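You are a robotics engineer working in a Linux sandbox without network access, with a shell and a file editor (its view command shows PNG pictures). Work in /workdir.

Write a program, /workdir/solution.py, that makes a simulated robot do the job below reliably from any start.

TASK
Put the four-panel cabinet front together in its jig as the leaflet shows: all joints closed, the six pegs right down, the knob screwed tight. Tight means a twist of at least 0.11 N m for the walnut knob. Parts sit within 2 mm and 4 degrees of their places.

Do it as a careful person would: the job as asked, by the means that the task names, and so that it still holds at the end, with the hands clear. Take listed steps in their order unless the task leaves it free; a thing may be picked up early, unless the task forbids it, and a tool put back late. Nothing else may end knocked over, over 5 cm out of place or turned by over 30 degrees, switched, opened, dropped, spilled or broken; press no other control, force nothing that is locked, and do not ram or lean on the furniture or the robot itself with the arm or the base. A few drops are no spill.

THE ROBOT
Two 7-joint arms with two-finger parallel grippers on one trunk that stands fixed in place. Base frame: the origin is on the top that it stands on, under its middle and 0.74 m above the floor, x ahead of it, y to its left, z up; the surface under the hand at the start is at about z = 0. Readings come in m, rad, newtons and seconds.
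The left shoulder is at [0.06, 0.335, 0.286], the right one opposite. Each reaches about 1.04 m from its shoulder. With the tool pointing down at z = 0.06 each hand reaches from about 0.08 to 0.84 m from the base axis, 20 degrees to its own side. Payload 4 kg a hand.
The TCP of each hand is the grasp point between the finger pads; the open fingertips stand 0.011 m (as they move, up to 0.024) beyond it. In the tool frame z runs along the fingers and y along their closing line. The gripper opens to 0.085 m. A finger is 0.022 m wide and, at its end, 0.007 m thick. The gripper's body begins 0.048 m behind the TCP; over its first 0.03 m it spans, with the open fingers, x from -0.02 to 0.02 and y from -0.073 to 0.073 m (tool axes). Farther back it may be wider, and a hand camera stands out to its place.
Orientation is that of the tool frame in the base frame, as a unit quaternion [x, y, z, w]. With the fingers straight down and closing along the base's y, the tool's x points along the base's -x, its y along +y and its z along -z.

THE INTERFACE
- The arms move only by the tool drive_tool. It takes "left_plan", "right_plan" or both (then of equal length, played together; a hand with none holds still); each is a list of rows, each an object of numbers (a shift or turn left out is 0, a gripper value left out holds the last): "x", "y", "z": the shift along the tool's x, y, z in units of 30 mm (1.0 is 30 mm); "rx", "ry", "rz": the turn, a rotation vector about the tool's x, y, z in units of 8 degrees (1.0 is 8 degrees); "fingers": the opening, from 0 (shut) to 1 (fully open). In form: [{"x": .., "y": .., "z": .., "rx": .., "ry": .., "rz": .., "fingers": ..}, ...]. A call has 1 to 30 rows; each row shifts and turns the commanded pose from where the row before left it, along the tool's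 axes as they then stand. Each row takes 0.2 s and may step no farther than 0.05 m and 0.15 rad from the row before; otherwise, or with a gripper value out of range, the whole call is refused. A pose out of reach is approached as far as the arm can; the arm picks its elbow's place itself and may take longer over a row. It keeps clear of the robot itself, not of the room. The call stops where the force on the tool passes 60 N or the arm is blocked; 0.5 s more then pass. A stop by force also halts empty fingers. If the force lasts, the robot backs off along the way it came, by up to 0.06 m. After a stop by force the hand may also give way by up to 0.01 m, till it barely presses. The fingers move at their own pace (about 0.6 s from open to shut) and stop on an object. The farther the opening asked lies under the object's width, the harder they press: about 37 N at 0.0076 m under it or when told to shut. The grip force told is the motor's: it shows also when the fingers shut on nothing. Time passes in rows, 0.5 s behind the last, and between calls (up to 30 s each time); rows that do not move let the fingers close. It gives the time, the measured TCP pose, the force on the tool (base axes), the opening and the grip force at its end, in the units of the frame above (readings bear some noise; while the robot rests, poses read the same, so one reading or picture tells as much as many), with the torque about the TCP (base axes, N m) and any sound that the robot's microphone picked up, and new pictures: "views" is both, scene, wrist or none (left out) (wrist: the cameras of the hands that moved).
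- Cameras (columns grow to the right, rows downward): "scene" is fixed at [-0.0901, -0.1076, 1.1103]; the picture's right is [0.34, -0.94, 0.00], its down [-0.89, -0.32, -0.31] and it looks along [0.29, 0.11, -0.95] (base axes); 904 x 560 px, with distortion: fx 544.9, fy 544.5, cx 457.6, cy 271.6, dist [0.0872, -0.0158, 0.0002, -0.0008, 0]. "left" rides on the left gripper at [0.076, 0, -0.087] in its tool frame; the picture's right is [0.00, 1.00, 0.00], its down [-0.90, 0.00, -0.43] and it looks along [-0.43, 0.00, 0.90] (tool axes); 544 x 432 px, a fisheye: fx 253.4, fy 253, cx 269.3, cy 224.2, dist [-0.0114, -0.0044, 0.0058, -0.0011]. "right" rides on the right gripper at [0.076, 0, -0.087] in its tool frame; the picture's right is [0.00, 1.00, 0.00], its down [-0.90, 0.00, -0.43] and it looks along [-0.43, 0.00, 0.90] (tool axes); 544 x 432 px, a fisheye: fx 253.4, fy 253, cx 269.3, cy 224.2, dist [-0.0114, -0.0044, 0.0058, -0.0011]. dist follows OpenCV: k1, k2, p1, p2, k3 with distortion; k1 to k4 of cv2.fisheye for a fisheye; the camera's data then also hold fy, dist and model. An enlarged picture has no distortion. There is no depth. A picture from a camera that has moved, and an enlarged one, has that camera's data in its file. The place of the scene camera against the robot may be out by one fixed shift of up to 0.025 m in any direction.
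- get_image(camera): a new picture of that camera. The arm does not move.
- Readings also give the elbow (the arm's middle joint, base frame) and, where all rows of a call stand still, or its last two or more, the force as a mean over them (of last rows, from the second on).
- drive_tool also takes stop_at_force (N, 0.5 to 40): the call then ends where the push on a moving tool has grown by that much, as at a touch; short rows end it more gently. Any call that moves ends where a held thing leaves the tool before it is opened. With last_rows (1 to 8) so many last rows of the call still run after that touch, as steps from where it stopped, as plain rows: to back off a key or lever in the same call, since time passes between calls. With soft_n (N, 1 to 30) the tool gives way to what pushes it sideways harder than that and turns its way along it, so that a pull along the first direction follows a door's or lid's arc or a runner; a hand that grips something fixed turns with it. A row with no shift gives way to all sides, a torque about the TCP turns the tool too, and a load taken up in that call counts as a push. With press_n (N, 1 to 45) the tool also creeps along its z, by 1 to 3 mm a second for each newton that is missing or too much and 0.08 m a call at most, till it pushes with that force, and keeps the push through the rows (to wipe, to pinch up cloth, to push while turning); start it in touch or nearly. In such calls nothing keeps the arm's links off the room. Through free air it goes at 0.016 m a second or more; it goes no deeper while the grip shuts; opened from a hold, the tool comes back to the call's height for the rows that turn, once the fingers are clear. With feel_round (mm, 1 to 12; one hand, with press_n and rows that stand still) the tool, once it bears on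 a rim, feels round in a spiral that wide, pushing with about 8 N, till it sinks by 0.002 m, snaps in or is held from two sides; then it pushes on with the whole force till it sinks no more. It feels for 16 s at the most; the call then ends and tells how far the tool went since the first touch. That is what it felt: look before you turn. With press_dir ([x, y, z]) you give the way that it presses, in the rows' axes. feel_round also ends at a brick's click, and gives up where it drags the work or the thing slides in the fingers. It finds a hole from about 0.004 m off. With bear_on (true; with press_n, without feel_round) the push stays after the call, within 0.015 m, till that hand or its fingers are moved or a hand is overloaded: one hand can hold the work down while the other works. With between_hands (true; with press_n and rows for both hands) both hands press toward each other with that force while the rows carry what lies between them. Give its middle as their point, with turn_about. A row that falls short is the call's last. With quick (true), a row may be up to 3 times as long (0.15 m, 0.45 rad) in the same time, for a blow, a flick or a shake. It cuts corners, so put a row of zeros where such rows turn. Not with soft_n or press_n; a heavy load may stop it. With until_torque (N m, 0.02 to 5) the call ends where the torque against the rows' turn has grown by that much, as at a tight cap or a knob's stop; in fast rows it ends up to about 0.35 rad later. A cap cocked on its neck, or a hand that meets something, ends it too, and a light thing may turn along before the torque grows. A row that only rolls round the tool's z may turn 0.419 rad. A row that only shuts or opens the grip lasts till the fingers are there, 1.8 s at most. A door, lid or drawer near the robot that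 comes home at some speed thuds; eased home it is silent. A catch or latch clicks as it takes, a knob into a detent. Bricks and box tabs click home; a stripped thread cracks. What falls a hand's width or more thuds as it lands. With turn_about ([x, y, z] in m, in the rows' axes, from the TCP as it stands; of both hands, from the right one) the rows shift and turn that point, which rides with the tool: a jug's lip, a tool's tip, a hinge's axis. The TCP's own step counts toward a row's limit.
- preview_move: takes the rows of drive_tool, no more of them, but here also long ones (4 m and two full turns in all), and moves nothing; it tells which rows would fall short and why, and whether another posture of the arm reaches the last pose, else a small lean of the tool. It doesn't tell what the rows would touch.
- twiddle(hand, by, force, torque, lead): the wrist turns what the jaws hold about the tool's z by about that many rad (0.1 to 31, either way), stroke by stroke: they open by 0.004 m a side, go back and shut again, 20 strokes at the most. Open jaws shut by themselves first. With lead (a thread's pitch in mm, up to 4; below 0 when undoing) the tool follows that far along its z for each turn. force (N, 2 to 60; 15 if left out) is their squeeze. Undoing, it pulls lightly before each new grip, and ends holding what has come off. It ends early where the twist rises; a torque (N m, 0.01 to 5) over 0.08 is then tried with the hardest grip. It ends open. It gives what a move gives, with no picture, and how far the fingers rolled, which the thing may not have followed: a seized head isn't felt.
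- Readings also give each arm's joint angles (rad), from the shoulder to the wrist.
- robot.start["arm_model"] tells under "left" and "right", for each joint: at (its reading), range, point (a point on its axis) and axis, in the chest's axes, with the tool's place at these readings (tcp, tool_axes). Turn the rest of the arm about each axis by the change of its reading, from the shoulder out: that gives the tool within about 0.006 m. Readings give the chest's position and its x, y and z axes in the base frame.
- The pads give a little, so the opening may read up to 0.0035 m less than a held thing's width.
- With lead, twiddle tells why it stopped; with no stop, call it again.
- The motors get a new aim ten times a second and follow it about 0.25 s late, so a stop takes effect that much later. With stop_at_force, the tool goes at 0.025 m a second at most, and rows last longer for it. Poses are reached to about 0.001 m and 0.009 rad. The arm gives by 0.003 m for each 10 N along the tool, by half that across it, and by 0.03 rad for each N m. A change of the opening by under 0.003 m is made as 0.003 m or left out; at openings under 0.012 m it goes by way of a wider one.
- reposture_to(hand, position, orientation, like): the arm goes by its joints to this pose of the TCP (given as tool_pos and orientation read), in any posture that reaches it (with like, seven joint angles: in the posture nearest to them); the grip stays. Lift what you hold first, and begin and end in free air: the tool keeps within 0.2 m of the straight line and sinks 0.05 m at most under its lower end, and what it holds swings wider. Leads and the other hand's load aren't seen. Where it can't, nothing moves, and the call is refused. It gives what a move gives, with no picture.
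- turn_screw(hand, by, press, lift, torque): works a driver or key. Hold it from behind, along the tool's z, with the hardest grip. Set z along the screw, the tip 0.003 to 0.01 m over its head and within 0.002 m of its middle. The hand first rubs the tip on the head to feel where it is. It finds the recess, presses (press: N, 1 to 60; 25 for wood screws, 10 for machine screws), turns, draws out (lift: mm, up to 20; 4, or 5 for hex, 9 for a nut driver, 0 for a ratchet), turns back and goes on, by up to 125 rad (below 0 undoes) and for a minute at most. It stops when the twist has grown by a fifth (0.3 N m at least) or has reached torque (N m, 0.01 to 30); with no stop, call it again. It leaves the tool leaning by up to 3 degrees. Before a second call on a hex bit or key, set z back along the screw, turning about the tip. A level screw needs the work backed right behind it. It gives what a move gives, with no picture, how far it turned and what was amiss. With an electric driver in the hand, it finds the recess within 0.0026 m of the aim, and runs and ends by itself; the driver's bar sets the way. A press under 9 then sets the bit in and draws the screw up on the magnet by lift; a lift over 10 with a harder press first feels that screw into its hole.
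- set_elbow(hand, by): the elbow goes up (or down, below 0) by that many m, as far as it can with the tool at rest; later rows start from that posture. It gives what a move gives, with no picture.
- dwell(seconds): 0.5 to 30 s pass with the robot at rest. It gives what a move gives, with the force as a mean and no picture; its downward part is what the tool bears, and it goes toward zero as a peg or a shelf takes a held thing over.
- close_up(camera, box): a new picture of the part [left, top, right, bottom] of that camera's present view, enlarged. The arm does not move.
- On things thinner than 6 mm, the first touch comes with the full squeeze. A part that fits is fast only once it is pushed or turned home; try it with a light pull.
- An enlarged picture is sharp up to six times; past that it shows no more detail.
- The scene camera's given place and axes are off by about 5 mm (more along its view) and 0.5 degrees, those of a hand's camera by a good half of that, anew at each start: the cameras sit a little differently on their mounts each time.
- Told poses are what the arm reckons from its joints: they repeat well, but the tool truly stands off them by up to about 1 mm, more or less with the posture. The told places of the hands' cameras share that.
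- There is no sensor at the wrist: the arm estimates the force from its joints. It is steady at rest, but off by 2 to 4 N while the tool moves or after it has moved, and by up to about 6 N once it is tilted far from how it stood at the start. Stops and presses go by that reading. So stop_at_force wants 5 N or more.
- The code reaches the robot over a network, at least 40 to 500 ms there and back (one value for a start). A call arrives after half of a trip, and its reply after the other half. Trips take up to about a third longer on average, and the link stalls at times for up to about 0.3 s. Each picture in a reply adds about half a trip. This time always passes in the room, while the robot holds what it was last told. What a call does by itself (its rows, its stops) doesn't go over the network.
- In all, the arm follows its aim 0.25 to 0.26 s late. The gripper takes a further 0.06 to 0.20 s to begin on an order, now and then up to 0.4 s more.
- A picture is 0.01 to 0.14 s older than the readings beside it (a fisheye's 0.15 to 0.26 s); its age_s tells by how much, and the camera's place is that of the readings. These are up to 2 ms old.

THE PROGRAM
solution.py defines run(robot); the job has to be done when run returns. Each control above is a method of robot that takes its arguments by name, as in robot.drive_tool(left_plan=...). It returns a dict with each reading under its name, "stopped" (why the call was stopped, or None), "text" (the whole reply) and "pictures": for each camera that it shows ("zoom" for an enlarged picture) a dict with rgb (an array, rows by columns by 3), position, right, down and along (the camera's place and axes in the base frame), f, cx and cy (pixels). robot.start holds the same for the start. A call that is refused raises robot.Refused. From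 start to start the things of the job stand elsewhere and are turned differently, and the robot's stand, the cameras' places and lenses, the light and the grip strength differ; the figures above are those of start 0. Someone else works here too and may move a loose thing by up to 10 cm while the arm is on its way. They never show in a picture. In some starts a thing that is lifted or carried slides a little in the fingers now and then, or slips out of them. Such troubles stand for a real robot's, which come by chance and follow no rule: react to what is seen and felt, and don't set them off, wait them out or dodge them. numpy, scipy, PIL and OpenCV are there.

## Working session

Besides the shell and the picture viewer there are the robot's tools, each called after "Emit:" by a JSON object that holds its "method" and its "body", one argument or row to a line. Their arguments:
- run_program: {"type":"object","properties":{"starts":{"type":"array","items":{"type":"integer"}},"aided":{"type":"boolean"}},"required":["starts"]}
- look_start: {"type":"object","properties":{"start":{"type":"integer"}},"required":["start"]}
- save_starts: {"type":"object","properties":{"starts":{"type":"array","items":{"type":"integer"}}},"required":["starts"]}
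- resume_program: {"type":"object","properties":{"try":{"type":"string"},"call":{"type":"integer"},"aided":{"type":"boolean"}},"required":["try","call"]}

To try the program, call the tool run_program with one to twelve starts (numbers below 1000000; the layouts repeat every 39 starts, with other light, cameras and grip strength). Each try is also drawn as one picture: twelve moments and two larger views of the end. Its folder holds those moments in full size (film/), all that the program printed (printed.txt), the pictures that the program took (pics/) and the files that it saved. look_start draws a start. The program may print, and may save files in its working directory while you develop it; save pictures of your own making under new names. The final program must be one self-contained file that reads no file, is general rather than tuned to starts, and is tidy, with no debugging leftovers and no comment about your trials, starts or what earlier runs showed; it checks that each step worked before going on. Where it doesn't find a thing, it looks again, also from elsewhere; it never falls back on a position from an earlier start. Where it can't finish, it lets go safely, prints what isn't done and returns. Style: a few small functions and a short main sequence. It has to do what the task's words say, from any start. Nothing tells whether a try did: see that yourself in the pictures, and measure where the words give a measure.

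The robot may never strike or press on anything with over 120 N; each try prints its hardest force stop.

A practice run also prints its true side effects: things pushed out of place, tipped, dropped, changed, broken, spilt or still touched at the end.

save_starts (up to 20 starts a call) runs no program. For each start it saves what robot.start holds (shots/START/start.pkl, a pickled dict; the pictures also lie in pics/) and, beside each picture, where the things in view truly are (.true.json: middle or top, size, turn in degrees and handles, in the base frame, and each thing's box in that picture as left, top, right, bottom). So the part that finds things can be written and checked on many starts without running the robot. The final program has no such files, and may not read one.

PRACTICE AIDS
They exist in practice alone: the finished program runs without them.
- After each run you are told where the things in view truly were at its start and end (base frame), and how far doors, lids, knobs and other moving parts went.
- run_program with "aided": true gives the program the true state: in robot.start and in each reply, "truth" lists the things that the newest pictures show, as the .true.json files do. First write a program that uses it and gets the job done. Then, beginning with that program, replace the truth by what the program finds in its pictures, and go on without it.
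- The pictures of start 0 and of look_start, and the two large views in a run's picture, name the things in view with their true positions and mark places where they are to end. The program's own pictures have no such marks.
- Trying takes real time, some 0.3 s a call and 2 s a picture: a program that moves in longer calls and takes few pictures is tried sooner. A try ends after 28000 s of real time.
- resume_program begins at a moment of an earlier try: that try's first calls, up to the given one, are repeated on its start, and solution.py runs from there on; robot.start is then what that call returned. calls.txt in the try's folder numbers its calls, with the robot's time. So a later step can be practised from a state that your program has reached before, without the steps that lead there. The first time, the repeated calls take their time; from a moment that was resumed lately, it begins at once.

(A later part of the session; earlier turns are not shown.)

View /workdir/runs/003_start0/film.png

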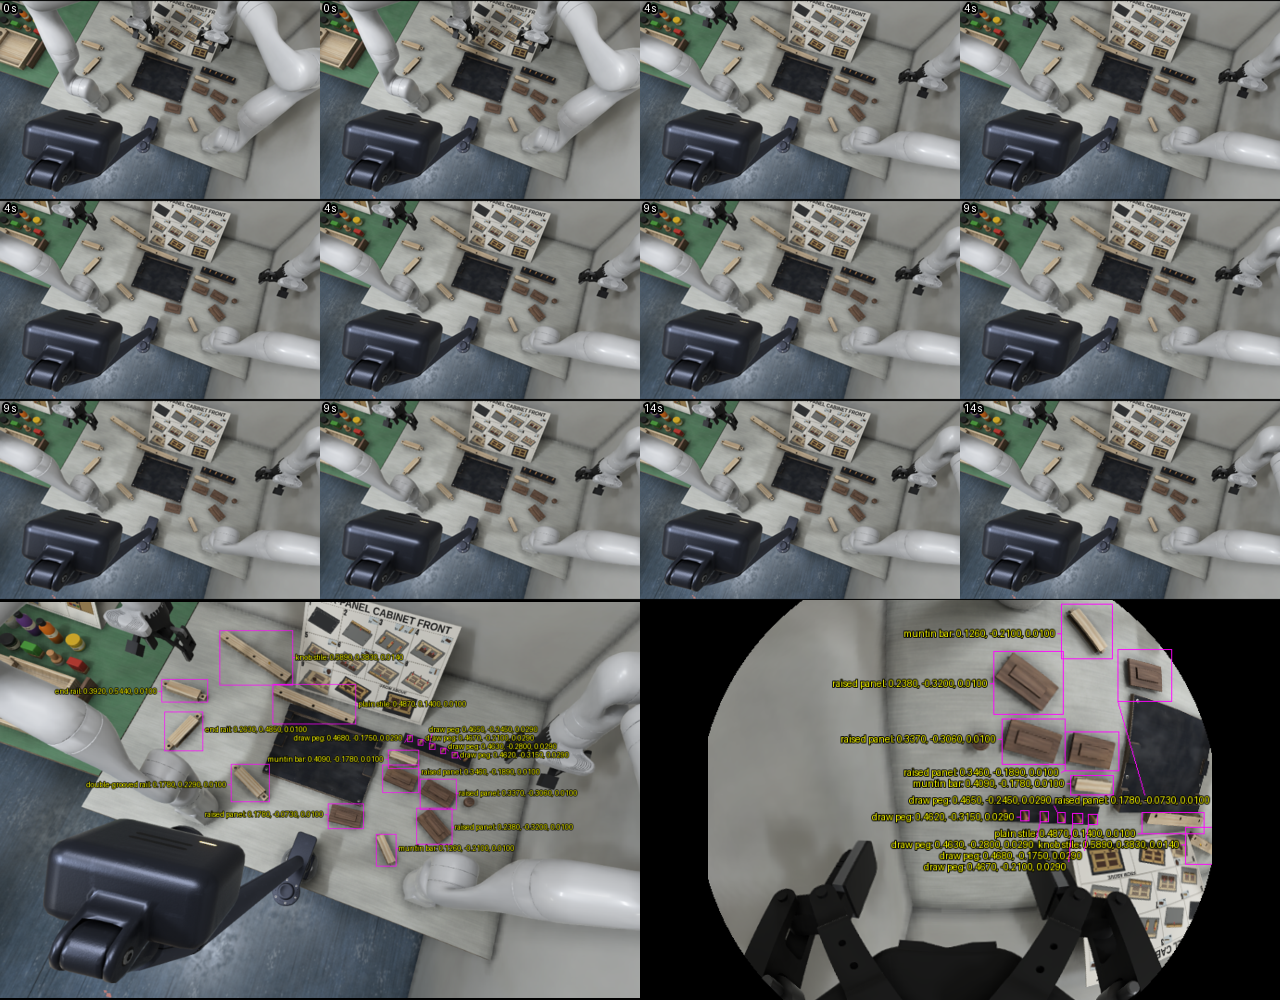

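View /workdir/runs/003_start0/pics/002_zoom.png

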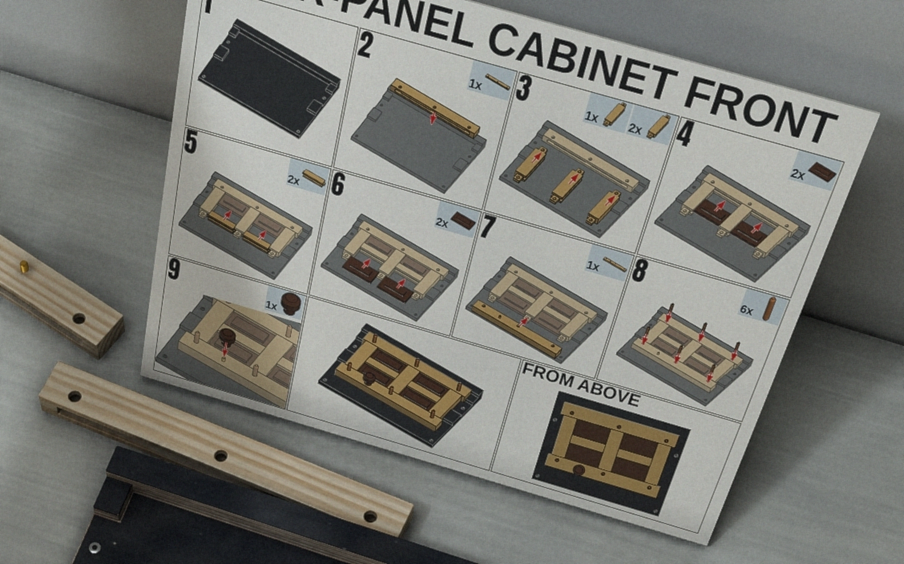

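View /workdir/runs/003_start0/pics/003_zoom.png

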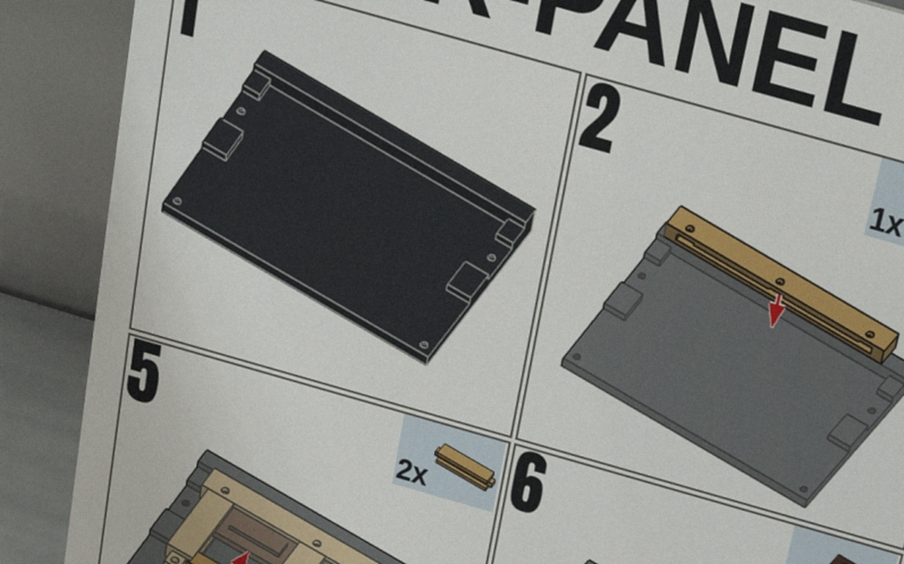

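View /workdir/runs/003_start0/pics/007_zoom.png

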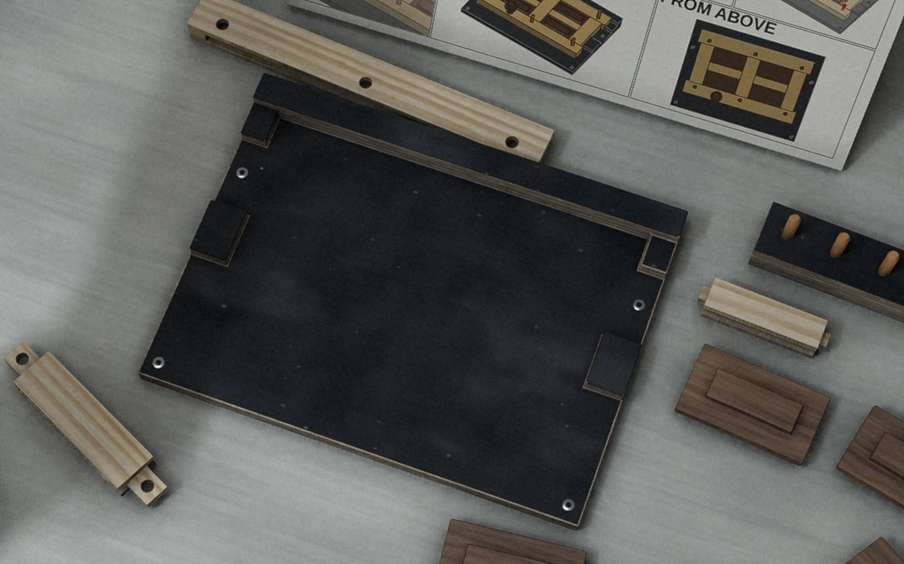

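View /workdir/runs/003_start0/pics/004_zoom.png

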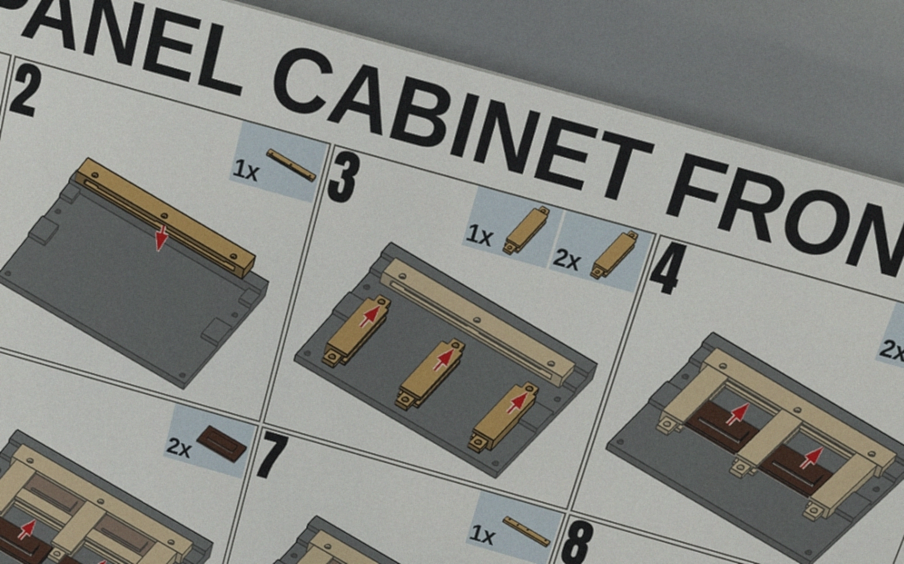

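View /workdir/runs/003_start0/pics/005_zoom.png

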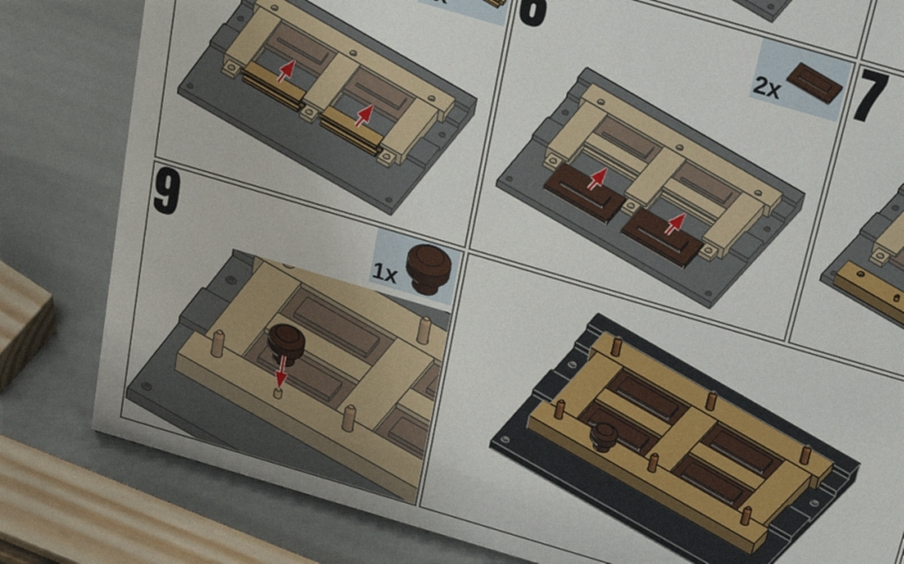

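View /workdir/runs/003_start0/pics/006_zoom.png

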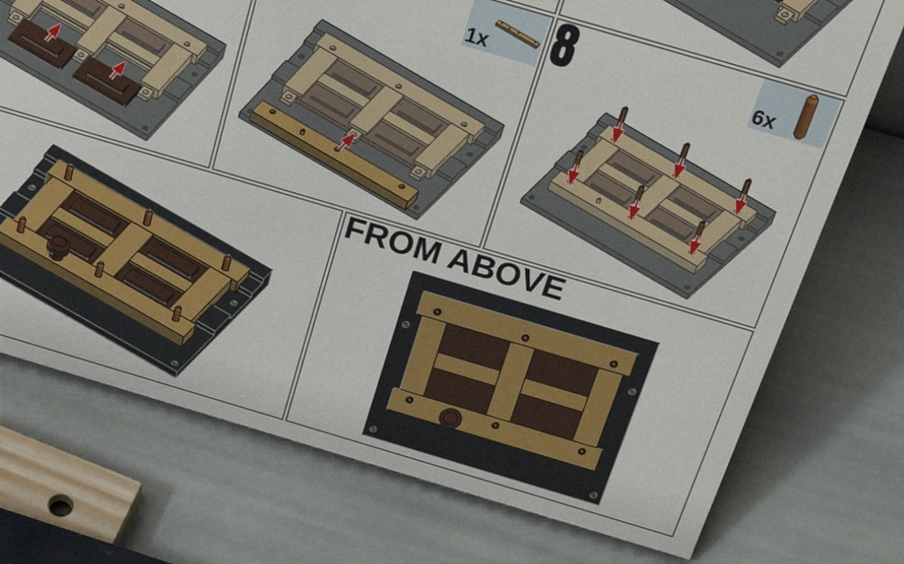

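View /workdir/runs/003_start0/pics/008_zoom.png

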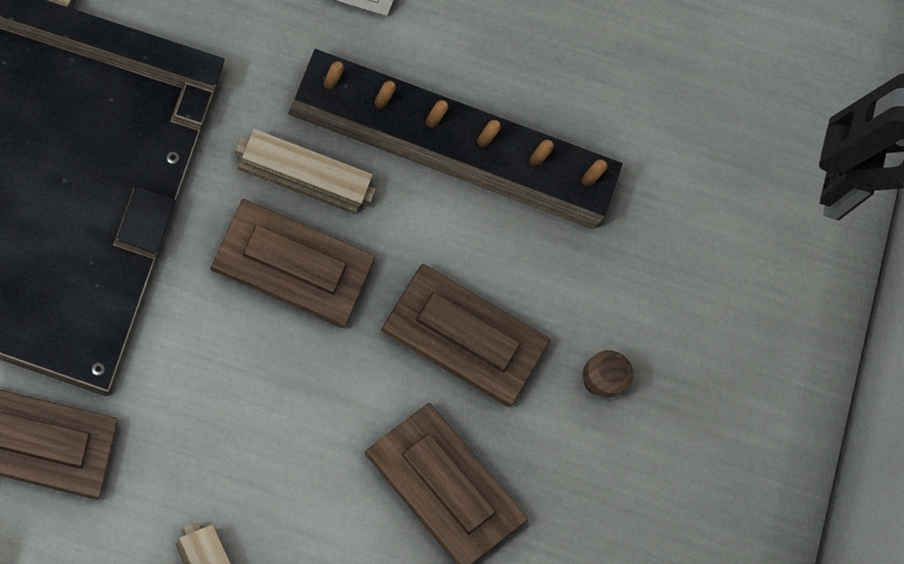

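```bash
cd /workdir; cat runs/003_start0/pics/009_right.json; echo; cat runs/003_start0/pics/016_right.json; python3 - <<'EOF'
import json,glob
for s in range(39):
    t={}
    for c in ('scene','left','right'):
        for th in json.load(open(f'shots/{s}/pics/000_{c}.true.json'))['things']:
            t[(th['name'],tuple(th['centre']))]=th
    from collections import Counter
    print(s, dict(Counter(k[0] for k in t)))
    if s<3:
        for th in t.values(): print('   ',th)
EOF
```

```text
{"position": [0.2805, -0.4349, 0.387], "right": [0.008, 0.9999, -0.0162], "down": [0.9022, -0.0002, 0.4314], "along": [0.4313, -0.0181, -0.9021], "f": 253.4, "cx": 269.3, "cy": 224.2, "fy": 253.0, "dist": [-0.0114, -0.0044, 0.0058, -0.0011], "model": "fisheye", "age_s": 0.183}
{"position": [0.2789, -0.421, 0.3852], "right": [0.0134, 0.9993, -0.035], "down": [0.9026, 0.003, 0.4306], "along": [0.4304, -0.0373, -0.9018], "f": 253.4, "cx": 269.3, "cy": 224.2, "fy": 253.0, "dist": [-0.0114, -0.0044, 0.0058, -0.0011], "model": "fisheye", "age_s": 0.181}0 {'plain stile': 1, 'knob stile': 1, 'end rail': 2, 'double-grooved rail': 1, 'muntin bar': 2, 'raised panel': 4, 'draw peg': 5}
    {'name': 'plain stile', 'centre': [0.487, 0.14, 0.01], 'size': [0.276, 0.032, 0.02], 'yaw': -94.0, 'tilt': 0, 'foot_top_z': [0.0, 0.02], 'box': [352, 179, 472, 212]}
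    {'name': 'knob stile', 'centre': [0.589, 0.383, 0.014], 'size': [0.276, 0.032, 0.028], 'yaw': -107.0, 'tilt': 0, 'foot_top_z': [0.0, 0.028], 'box': [447, 217, 510, 263]}
    {'name': 'end rail', 'centre': [0.263, 0.485, 0.01], 'size': [0.032, 0.146, 0.02], 'yaw': -107.0, 'tilt': 0, 'foot_top_z': [0.0, 0.02], 'box': [505, 79, 547, 154]}
    {'name': 'double-grooved rail', 'centre': [0.178, 0.229, 0.01], 'size': [0.032, 0.146, 0.02], 'yaw': 155.0, 'tilt': 0, 'foot_top_z': [0.0, 0.02], 'box': [434, 17, 495, 80]}
    {'name': 'end rail', 'centre': [0.392, 0.544, 0.01], 'size': [0.032, 0.146, 0.02], 'yaw': 0.0, 'tilt': 0, 'foot_top_z': [0.0, 0.02], 'box': [518, 159, 546, 181]}
    {'name': 'muntin bar', 'centre': [0.409, -0.178, 0.01], 'size': [0.093, 0.022, 0.02], 'yaw': -93.0, 'tilt': 0, 'foot_top_z': [0.0, 0.02], 'box': [219, 135, 278, 153]}
    {'name': 'raised panel', 'centre': [0.346, -0.189, 0.01], 'size': [0.093, 0.053, 0.019], 'yaw': -95.0, 'tilt': 0, 'foot_top_z': [0.0, 0.019], 'box': [209, 84, 273, 125]}
    {'name': 'raised panel', 'centre': [0.178, -0.073, 0.01], 'size': [0.093, 0.053, 0.019], 'yaw': -84.0, 'tilt': 0, 'foot_top_z': [0.0, 0.019], 'box': [286, -9, 353, 30]}
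    {'name': 'muntin bar', 'centre': [0.126, -0.21, 0.01], 'size': [0.093, 0.022, 0.02], 'yaw': -138.0, 'tilt': 0, 'foot_top_z': [0.0, 0.02], 'box': [198, -39, 254, 6]}
    {'name': 'raised panel', 'centre': [0.337, -0.306, 0.01], 'size': [0.093, 0.053, 0.019], 'yaw': -103.0, 'tilt': 0, 'foot_top_z': [0.0, 0.019], 'box': [139, 79, 202, 129]}
    {'name': 'raised panel', 'centre': [0.238, -0.32, 0.01], 'size': [0.093, 0.053, 0.019], 'yaw': -123.0, 'tilt': 0, 'foot_top_z': [0.0, 0.019], 'box': [125, 17, 199, 83]}
    {'name': 'draw peg', 'centre': [0.468, -0.175, 0.029], 'size': [0.008, 0.008, 0.042], 'yaw': -93.0, 'tilt': 0, 'foot_top_z': [0.008, 0.05]}
    {'name': 'draw peg', 'centre': [0.467, -0.21, 0.029], 'size': [0.008, 0.008, 0.042], 'yaw': -93.0, 'tilt': 0, 'foot_top_z': [0.008, 0.05], 'box': [224, 178, 232, 188]}
    {'name': 'draw peg', 'centre': [0.465, -0.245, 0.029], 'size': [0.008, 0.008, 0.042], 'yaw': -93.0, 'tilt': 0, 'foot_top_z': [0.008, 0.05], 'box': [202, 177, 210, 187]}
    {'name': 'draw peg', 'centre': [0.463, -0.28, 0.029], 'size': [0.008, 0.008, 0.042], 'yaw': -93.0, 'tilt': 0, 'foot_top_z': [0.008, 0.05], 'box': [180, 178, 190, 187]}
    {'name': 'draw peg', 'centre': [0.462, -0.315, 0.029], 'size': [0.008, 0.008, 0.042], 'yaw': -93.0, 'tilt': 0, 'foot_top_z': [0.008, 0.05], 'box': [159, 177, 170, 186]}
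1 {'plain stile': 1, 'knob stile': 1, 'end rail': 2, 'double-grooved rail': 1, 'muntin bar': 2, 'raised panel': 4, 'draw peg': 5}
    {'name': 'plain stile', 'centre': [0.488, 0.078, 0.01], 'size': [0.276, 0.032, 0.02], 'yaw': -91.0, 'tilt': 0, 'foot_top_z': [0.0, 0.02], 'box': [444, 149, 536, 188]}
    {'name': 'knob stile', 'centre': [0.185, 0.205, 0.014], 'size': [0.276, 0.032, 0.028], 'yaw': -2.0, 'tilt': 0, 'foot_top_z': [0.0, 0.028], 'box': [528, 88, 536, 104]}
    {'name': 'end rail', 'centre': [0.318, 0.312, 0.01], 'size': [0.032, 0.146, 0.02], 'yaw': -89.0, 'tilt': 0, 'foot_top_z': [0.0, 0.02]}
    {'name': 'double-grooved rail', 'centre': [0.487, 0.374, 0.01], 'size': [0.032, 0.146, 0.02], 'yaw': 150.0, 'tilt': 0, 'foot_top_z': [0.0, 0.02], 'box': [545, 164, 552, 192]}
    {'name': 'end rail', 'centre': [0.319, 0.435, 0.01], 'size': [0.032, 0.146, 0.02], 'yaw': 166.0, 'tilt': 0, 'foot_top_z': [0.0, 0.02]}
    {'name': 'muntin bar', 'centre': [0.483, -0.487, 0.01], 'size': [0.093, 0.022, 0.02], 'yaw': -38.0, 'tilt': 0, 'foot_top_z': [0.0, 0.02], 'box': [151, 118, 198, 177]}
    {'name': 'raised panel', 'centre': [0.346, -0.244, 0.01], 'size': [0.093, 0.053, 0.019], 'yaw': -94.0, 'tilt': 0, 'foot_top_z': [0.0, 0.019], 'box': [314, 26, 395, 78]}
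    {'name': 'raised panel', 'centre': [0.144, -0.176, 0.01], 'size': [0.093, 0.053, 0.019], 'yaw': -62.0, 'tilt': 0, 'foot_top_z': [0.0, 0.019], 'box': [362, -49, 413, -22]}
    {'name': 'muntin bar', 'centre': [0.303, -0.531, 0.01], 'size': [0.093, 0.022, 0.02], 'yaw': -141.0, 'tilt': 0, 'foot_top_z': [0.0, 0.02], 'box': [103, -2, 179, 68]}
    {'name': 'raised panel', 'centre': [0.341, -0.358, 0.01], 'size': [0.093, 0.053, 0.019], 'yaw': -99.0, 'tilt': 0, 'foot_top_z': [0.0, 0.019], 'box': [227, 20, 309, 65]}
    {'name': 'raised panel', 'centre': [0.199, -0.396, 0.01], 'size': [0.093, 0.053, 0.019], 'yaw': -76.0, 'tilt': 0, 'foot_top_z': [0.0, 0.019], 'box': [192, -59, 277, -16]}
    {'name': 'draw peg', 'centre': [0.421, -0.204, 0.029], 'size': [0.008, 0.008, 0.042], 'yaw': -89.0, 'tilt': 0, 'foot_top_z': [0.008, 0.05], 'box': [380, 101, 395, 111]}
    {'name': 'draw peg', 'centre': [0.422, -0.239, 0.029], 'size': [0.008, 0.008, 0.042], 'yaw': -89.0, 'tilt': 0, 'foot_top_z': [0.008, 0.05], 'box': [356, 99, 370, 108]}
    {'name': 'draw peg', 'centre': [0.422, -0.274, 0.029], 'size': [0.008, 0.008, 0.042], 'yaw': -89.0, 'tilt': 0, 'foot_top_z': [0.008, 0.05], 'box': [330, 97, 342, 105]}
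    {'name': 'draw peg', 'centre': [0.423, -0.309, 0.029], 'size': [0.008, 0.008, 0.042], 'yaw': -89.0, 'tilt': 0, 'foot_top_z': [0.008, 0.05], 'box': [303, 95, 312, 103]}
    {'name': 'draw peg', 'centre': [0.423, -0.344, 0.029], 'size': [0.008, 0.008, 0.042], 'yaw': -89.0, 'tilt': 0, 'foot_top_z': [0.008, 0.05], 'box': [274, 95, 283, 102]}
2 {'plain stile': 1, 'knob stile': 1, 'end rail': 2, 'double-grooved rail': 1, 'muntin bar': 2, 'raised panel': 4, 'draw peg': 5}
    {'name': 'plain stile', 'centre': [0.187, 0.136, 0.01], 'size': [0.276, 0.032, 0.02], 'yaw': -163.0, 'tilt': 0, 'foot_top_z': [0.0, 0.02]}
    {'name': 'knob stile', 'centre': [0.504, 0.203, 0.014], 'size': [0.276, 0.032, 0.028], 'yaw': -179.0, 'tilt': 0, 'foot_top_z': [0.0, 0.028], 'box': [540, 198, 553, 245]}
    {'name': 'end rail', 'centre': [0.485, 0.326, 0.01], 'size': [0.032, 0.146, 0.02], 'yaw': -152.0, 'tilt': 0, 'foot_top_z': [0.0, 0.02]}
    {'name': 'double-grooved rail', 'centre': [0.426, 0.141, 0.01], 'size': [0.032, 0.146, 0.02], 'yaw': -99.0, 'tilt': 0, 'foot_top_z': [0.0, 0.02], 'box': [536, 170, 553, 219]}
    {'name': 'end rail', 'centre': [0.251, 0.321, 0.01], 'size': [0.032, 0.146, 0.02], 'yaw': -12.0, 'tilt': 0, 'foot_top_z': [0.0, 0.02]}
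    {'name': 'muntin bar', 'centre': [0.487, -0.605, 0.01], 'size': [0.093, 0.022, 0.02], 'yaw': -96.0, 'tilt': 0, 'foot_top_z': [0.0, 0.02], 'box': [253, 193, 312, 215]}
    {'name': 'raised panel', 'centre': [0.326, -0.323, 0.01], 'size': [0.093, 0.053, 0.019], 'yaw': -87.0, 'tilt': 0, 'foot_top_z': [0.0, 0.019], 'box': [419, 97, 473, 143]}
    {'name': 'raised panel', 'centre': [0.207, -0.34, 0.01], 'size': [0.093, 0.053, 0.019], 'yaw': -68.0, 'tilt': 0, 'foot_top_z': [0.0, 0.019], 'box': [407, 20, 473, 87]}
    {'name': 'muntin bar', 'centre': [0.22, -0.562, 0.01], 'size': [0.093, 0.022, 0.02], 'yaw': 24.0, 'tilt': 0, 'foot_top_z': [0.0, 0.02], 'box': [294, 7, 335, 63]}
    {'name': 'raised panel', 'centre': [0.333, -0.455, 0.01], 'size': [0.093, 0.053, 0.019], 'yaw': -87.0, 'tilt': 0, 'foot_top_z': [0.0, 0.019], 'box': [349, 90, 414, 135]}
    {'name': 'raised panel', 'centre': [0.228, -0.466, 0.01], 'size': [0.093, 0.053, 0.019], 'yaw': -98.0, 'tilt': 0, 'foot_top_z': [0.0, 0.019], 'box': [340, 23, 414, 75]}
    {'name': 'draw peg', 'centre': [0.409, -0.329, 0.029], 'size': [0.008, 0.008, 0.042], 'yaw': -90.0, 'tilt': 0, 'foot_top_z': [0.008, 0.05], 'box': [441, 165, 454, 174]}
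    {'name': 'draw peg', 'centre': [0.409, -0.364, 0.029], 'size': [0.008, 0.008, 0.042], 'yaw': -90.0, 'tilt': 0, 'foot_top_z': [0.008, 0.05], 'box': [426, 163, 438, 172]}
    {'name': 'draw peg', 'centre': [0.409, -0.399, 0.029], 'size': [0.008, 0.008, 0.042], 'yaw': -90.0, 'tilt': 0, 'foot_top_z': [0.008, 0.05], 'box': [409, 161, 421, 170]}
    {'name': 'draw peg', 'centre': [0.409, -0.434, 0.029], 'size': [0.008, 0.008, 0.042], 'yaw': -90.0, 'tilt': 0, 'foot_top_z': [0.008, 0.05], 'box': [390, 159, 402, 168]}
    {'name': 'draw peg', 'centre': [0.409, -0.469, 0.029], 'size': [0.008, 0.008, 0.042], 'yaw': -90.0, 'tilt': 0, 'foot_top_z': [0.008, 0.05], 'box': [370, 158, 381, 166]}
3 {'plain stile': 1, 'knob stile': 1, 'end rail': 2, 'double-grooved rail': 1, 'muntin bar': 2, 'raised panel': 4, 'draw peg': 5}
4 {'plain stile': 1, 'knob stile': 1, 'end rail': 2, 'double-grooved rail': 1, 'muntin bar': 2, 'raised panel': 4, 'draw peg': 5}
5 {'plain stile': 1, 'knob stile': 1, 'end rail': 2, 'double-grooved rail': 1, 'muntin bar': 2, 'raised panel': 4, 'draw peg': 5}
6 {'plain stile': 1, 'knob stile': 1, 'end rail': 2, 'double-grooved rail': 1, 'muntin bar': 2, 'raised panel': 4, 'draw peg': 5}
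7 {'plain stile': 1, 'knob stile': 1, 'end rail': 2, 'double-grooved rail': 1, 'muntin bar': 2, 'raised panel': 4, 'draw peg': 5}
8 {'plain stile': 1, 'knob stile': 1, 'end rail': 2, 'double-grooved rail': 1, 'muntin bar': 2, 'raised panel': 4, 'draw peg': 5}
9 {'plain stile': 1, 'knob stile': 1, 'end rail': 2, 'double-grooved rail': 1, 'muntin bar': 2, 'raised panel': 4, 'draw peg': 5}
10 {'plain stile': 1, 'knob stile': 1, 'end rail': 2, 'double-grooved rail': 1, 'muntin bar': 2, 'raised panel': 4, 'draw peg': 5}
11 {'plain stile': 1, 'knob stile': 1, 'end rail': 2, 'double-grooved rail': 1, 'muntin bar': 2, 'raised panel': 4, 'draw peg': 5}
12 {'plain stile': 1, 'knob stile': 1, 'end rail': 2, 'double-grooved rail': 1, 'muntin bar': 2, 'raised panel': 4, 'draw peg': 5}
13 {'plain stile': 1, 'knob stile': 1, 'end rail': 2, 'double-grooved rail': 1, 'muntin bar': 2, 'raised panel': 4, 'draw peg': 5}
14 {'plain stile': 1, 'knob stile': 1, 'end rail': 2, 'double-grooved rail': 1, 'muntin bar': 2, 'raised panel': 4, 'draw peg': 5}
15 {'plain stile': 1, 'knob stile': 1, 'end rail': 2, 'double-grooved rail': 1, 'muntin bar': 2, 'raised panel': 4, 'draw peg': 5}
16 {'plain stile': 1, 'knob stile': 1, 'end rail': 2, 'double-grooved rail': 1, 'muntin bar': 2, 'raised panel': 4, 'draw peg': 5}
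17 {'plain stile': 1, 'knob stile': 1, 'end rail': 2, 'double-grooved rail': 1, 'muntin bar': 2, 'raised panel': 4, 'draw peg': 5}
18 {'plain stile': 1, 'knob stile': 1, 'end rail': 2, 'double-grooved rail': 1, 'muntin bar': 2, 'raised panel': 4, 'draw peg': 5}
19 {'plain stile': 1, 'knob stile': 1, 'end rail': 2, 'double-grooved rail': 1, 'muntin bar': 2, 'raised panel': 4, 'draw peg': 5}
20 {'plain stile': 1, 'knob stile': 1, 'end rail': 2, 'double-grooved rail': 1, 'muntin bar': 2, 'raised panel': 4, 'draw peg': 5}
21 {'plain stile': 1, 'knob stile': 1, 'end rail': 2, 'double-grooved rail': 1, 'muntin bar': 2, 'raised panel': 4, 'draw peg': 5}
22 {'plain stile': 1, 'knob stile': 1, 'end rail': 2, 'double-grooved rail': 1, 'muntin bar': 2, 'raised panel': 4, 'draw peg': 5}
23 {'plain stile': 1, 'knob stile': 1, 'end rail': 2, 'double-grooved rail': 1, 'muntin bar': 2, 'raised panel': 4, 'draw peg': 5}
24 {'plain stile': 1, 'knob stile': 1, 'end rail': 2, 'double-grooved rail': 1, 'muntin bar': 2, 'raised panel': 4, 'draw peg': 5}
25 {'plain stile': 1, 'knob stile': 1, 'end rail': 2, 'double-grooved rail': 1, 'muntin bar': 2, 'raised panel': 4, 'draw peg': 5}
26 {'plain stile': 1, 'knob stile': 1, 'end rail': 2, 'double-grooved rail': 1, 'muntin bar': 2, 'raised panel': 4, 'draw peg': 5}
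27 {'plain stile': 1, 'knob stile': 1, 'end rail': 2, 'double-grooved rail': 1, 'muntin bar': 2, 'raised panel': 4, 'draw peg': 5}
28 {'plain stile': 1, 'knob stile': 1, 'end rail': 2, 'double-grooved rail': 1, 'muntin bar': 2, 'raised panel': 4, 'draw peg': 5}
29 {'plain stile': 1, 'knob stile': 1, 'end rail': 2, 'double-grooved rail': 1, 'muntin bar': 2, 'raised panel': 4, 'draw peg': 5}
30 {'plain stile': 1, 'knob stile': 1, 'end rail': 2, 'double-grooved rail': 1, 'muntin bar': 2, 'raised panel': 4, 'draw peg': 5}
31 {'plain stile': 1, 'knob stile': 1, 'end rail': 2, 'double-grooved rail': 1, 'muntin bar': 2, 'raised panel': 4, 'draw peg': 5}
32 {'plain stile': 1, 'knob stile': 1, 'end rail': 2, 'double-grooved rail': 1, 'muntin bar': 2, 'raised panel': 4, 'draw peg': 5}
33 {'plain stile': 1, 'knob stile': 1, 'end rail': 2, 'double-grooved rail': 1, 'muntin bar': 2, 'raised panel': 4, 'draw peg': 5}
34 {'plain stile': 1, 'knob stile': 1, 'end rail': 2, 'double-grooved rail': 1, 'muntin bar': 2, 'raised panel': 4, 'draw peg': 5}
35 {'plain stile': 1, 'knob stile': 1, 'end rail': 2, 'double-grooved rail': 1, 'muntin bar': 2, 'raised panel': 4, 'draw peg': 5}
36 {'plain stile': 1, 'knob stile': 1, 'end rail': 2, 'double-grooved rail': 1, 'muntin bar': 2, 'raised panel': 4, 'draw peg': 5}
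37 {'plain stile': 1, 'knob stile': 1, 'end rail': 2, 'double-grooved rail': 1, 'muntin bar': 2, 'raised panel': 4, 'draw peg': 5}
38 {'plain stile': 1, 'knob stile': 1, 'end rail': 2, 'double-grooved rail': 1, 'muntin bar': 2, 'raised panel': 4, 'draw peg': 5}
```

```bash
cd /workdir; mkdir -p tmp; python3 - <<'EOF'
import cv2, numpy as np
for k in range(5):
    ims=[]
    for s in range(k*9,k*9+9):
        if s<39:
            im=cv2.imread(f'shots/{s}/pics/000_scene.png'); im=cv2.resize(im,(640,396),interpolation=cv2.INTER_AREA)
            cv2.putText(im,str(s),(5,30),0,1,(0,255,255),2)
        else: im=np.zeros((396,640,3),np.uint8)
        ims.append(im)
    cv2.imwrite(f'tmp/m{k}.jpg',np.vstack([np.hstack(ims[i*3:i*3+3]) for i in range(3)]))
EOF
```

```text
(no output)
```

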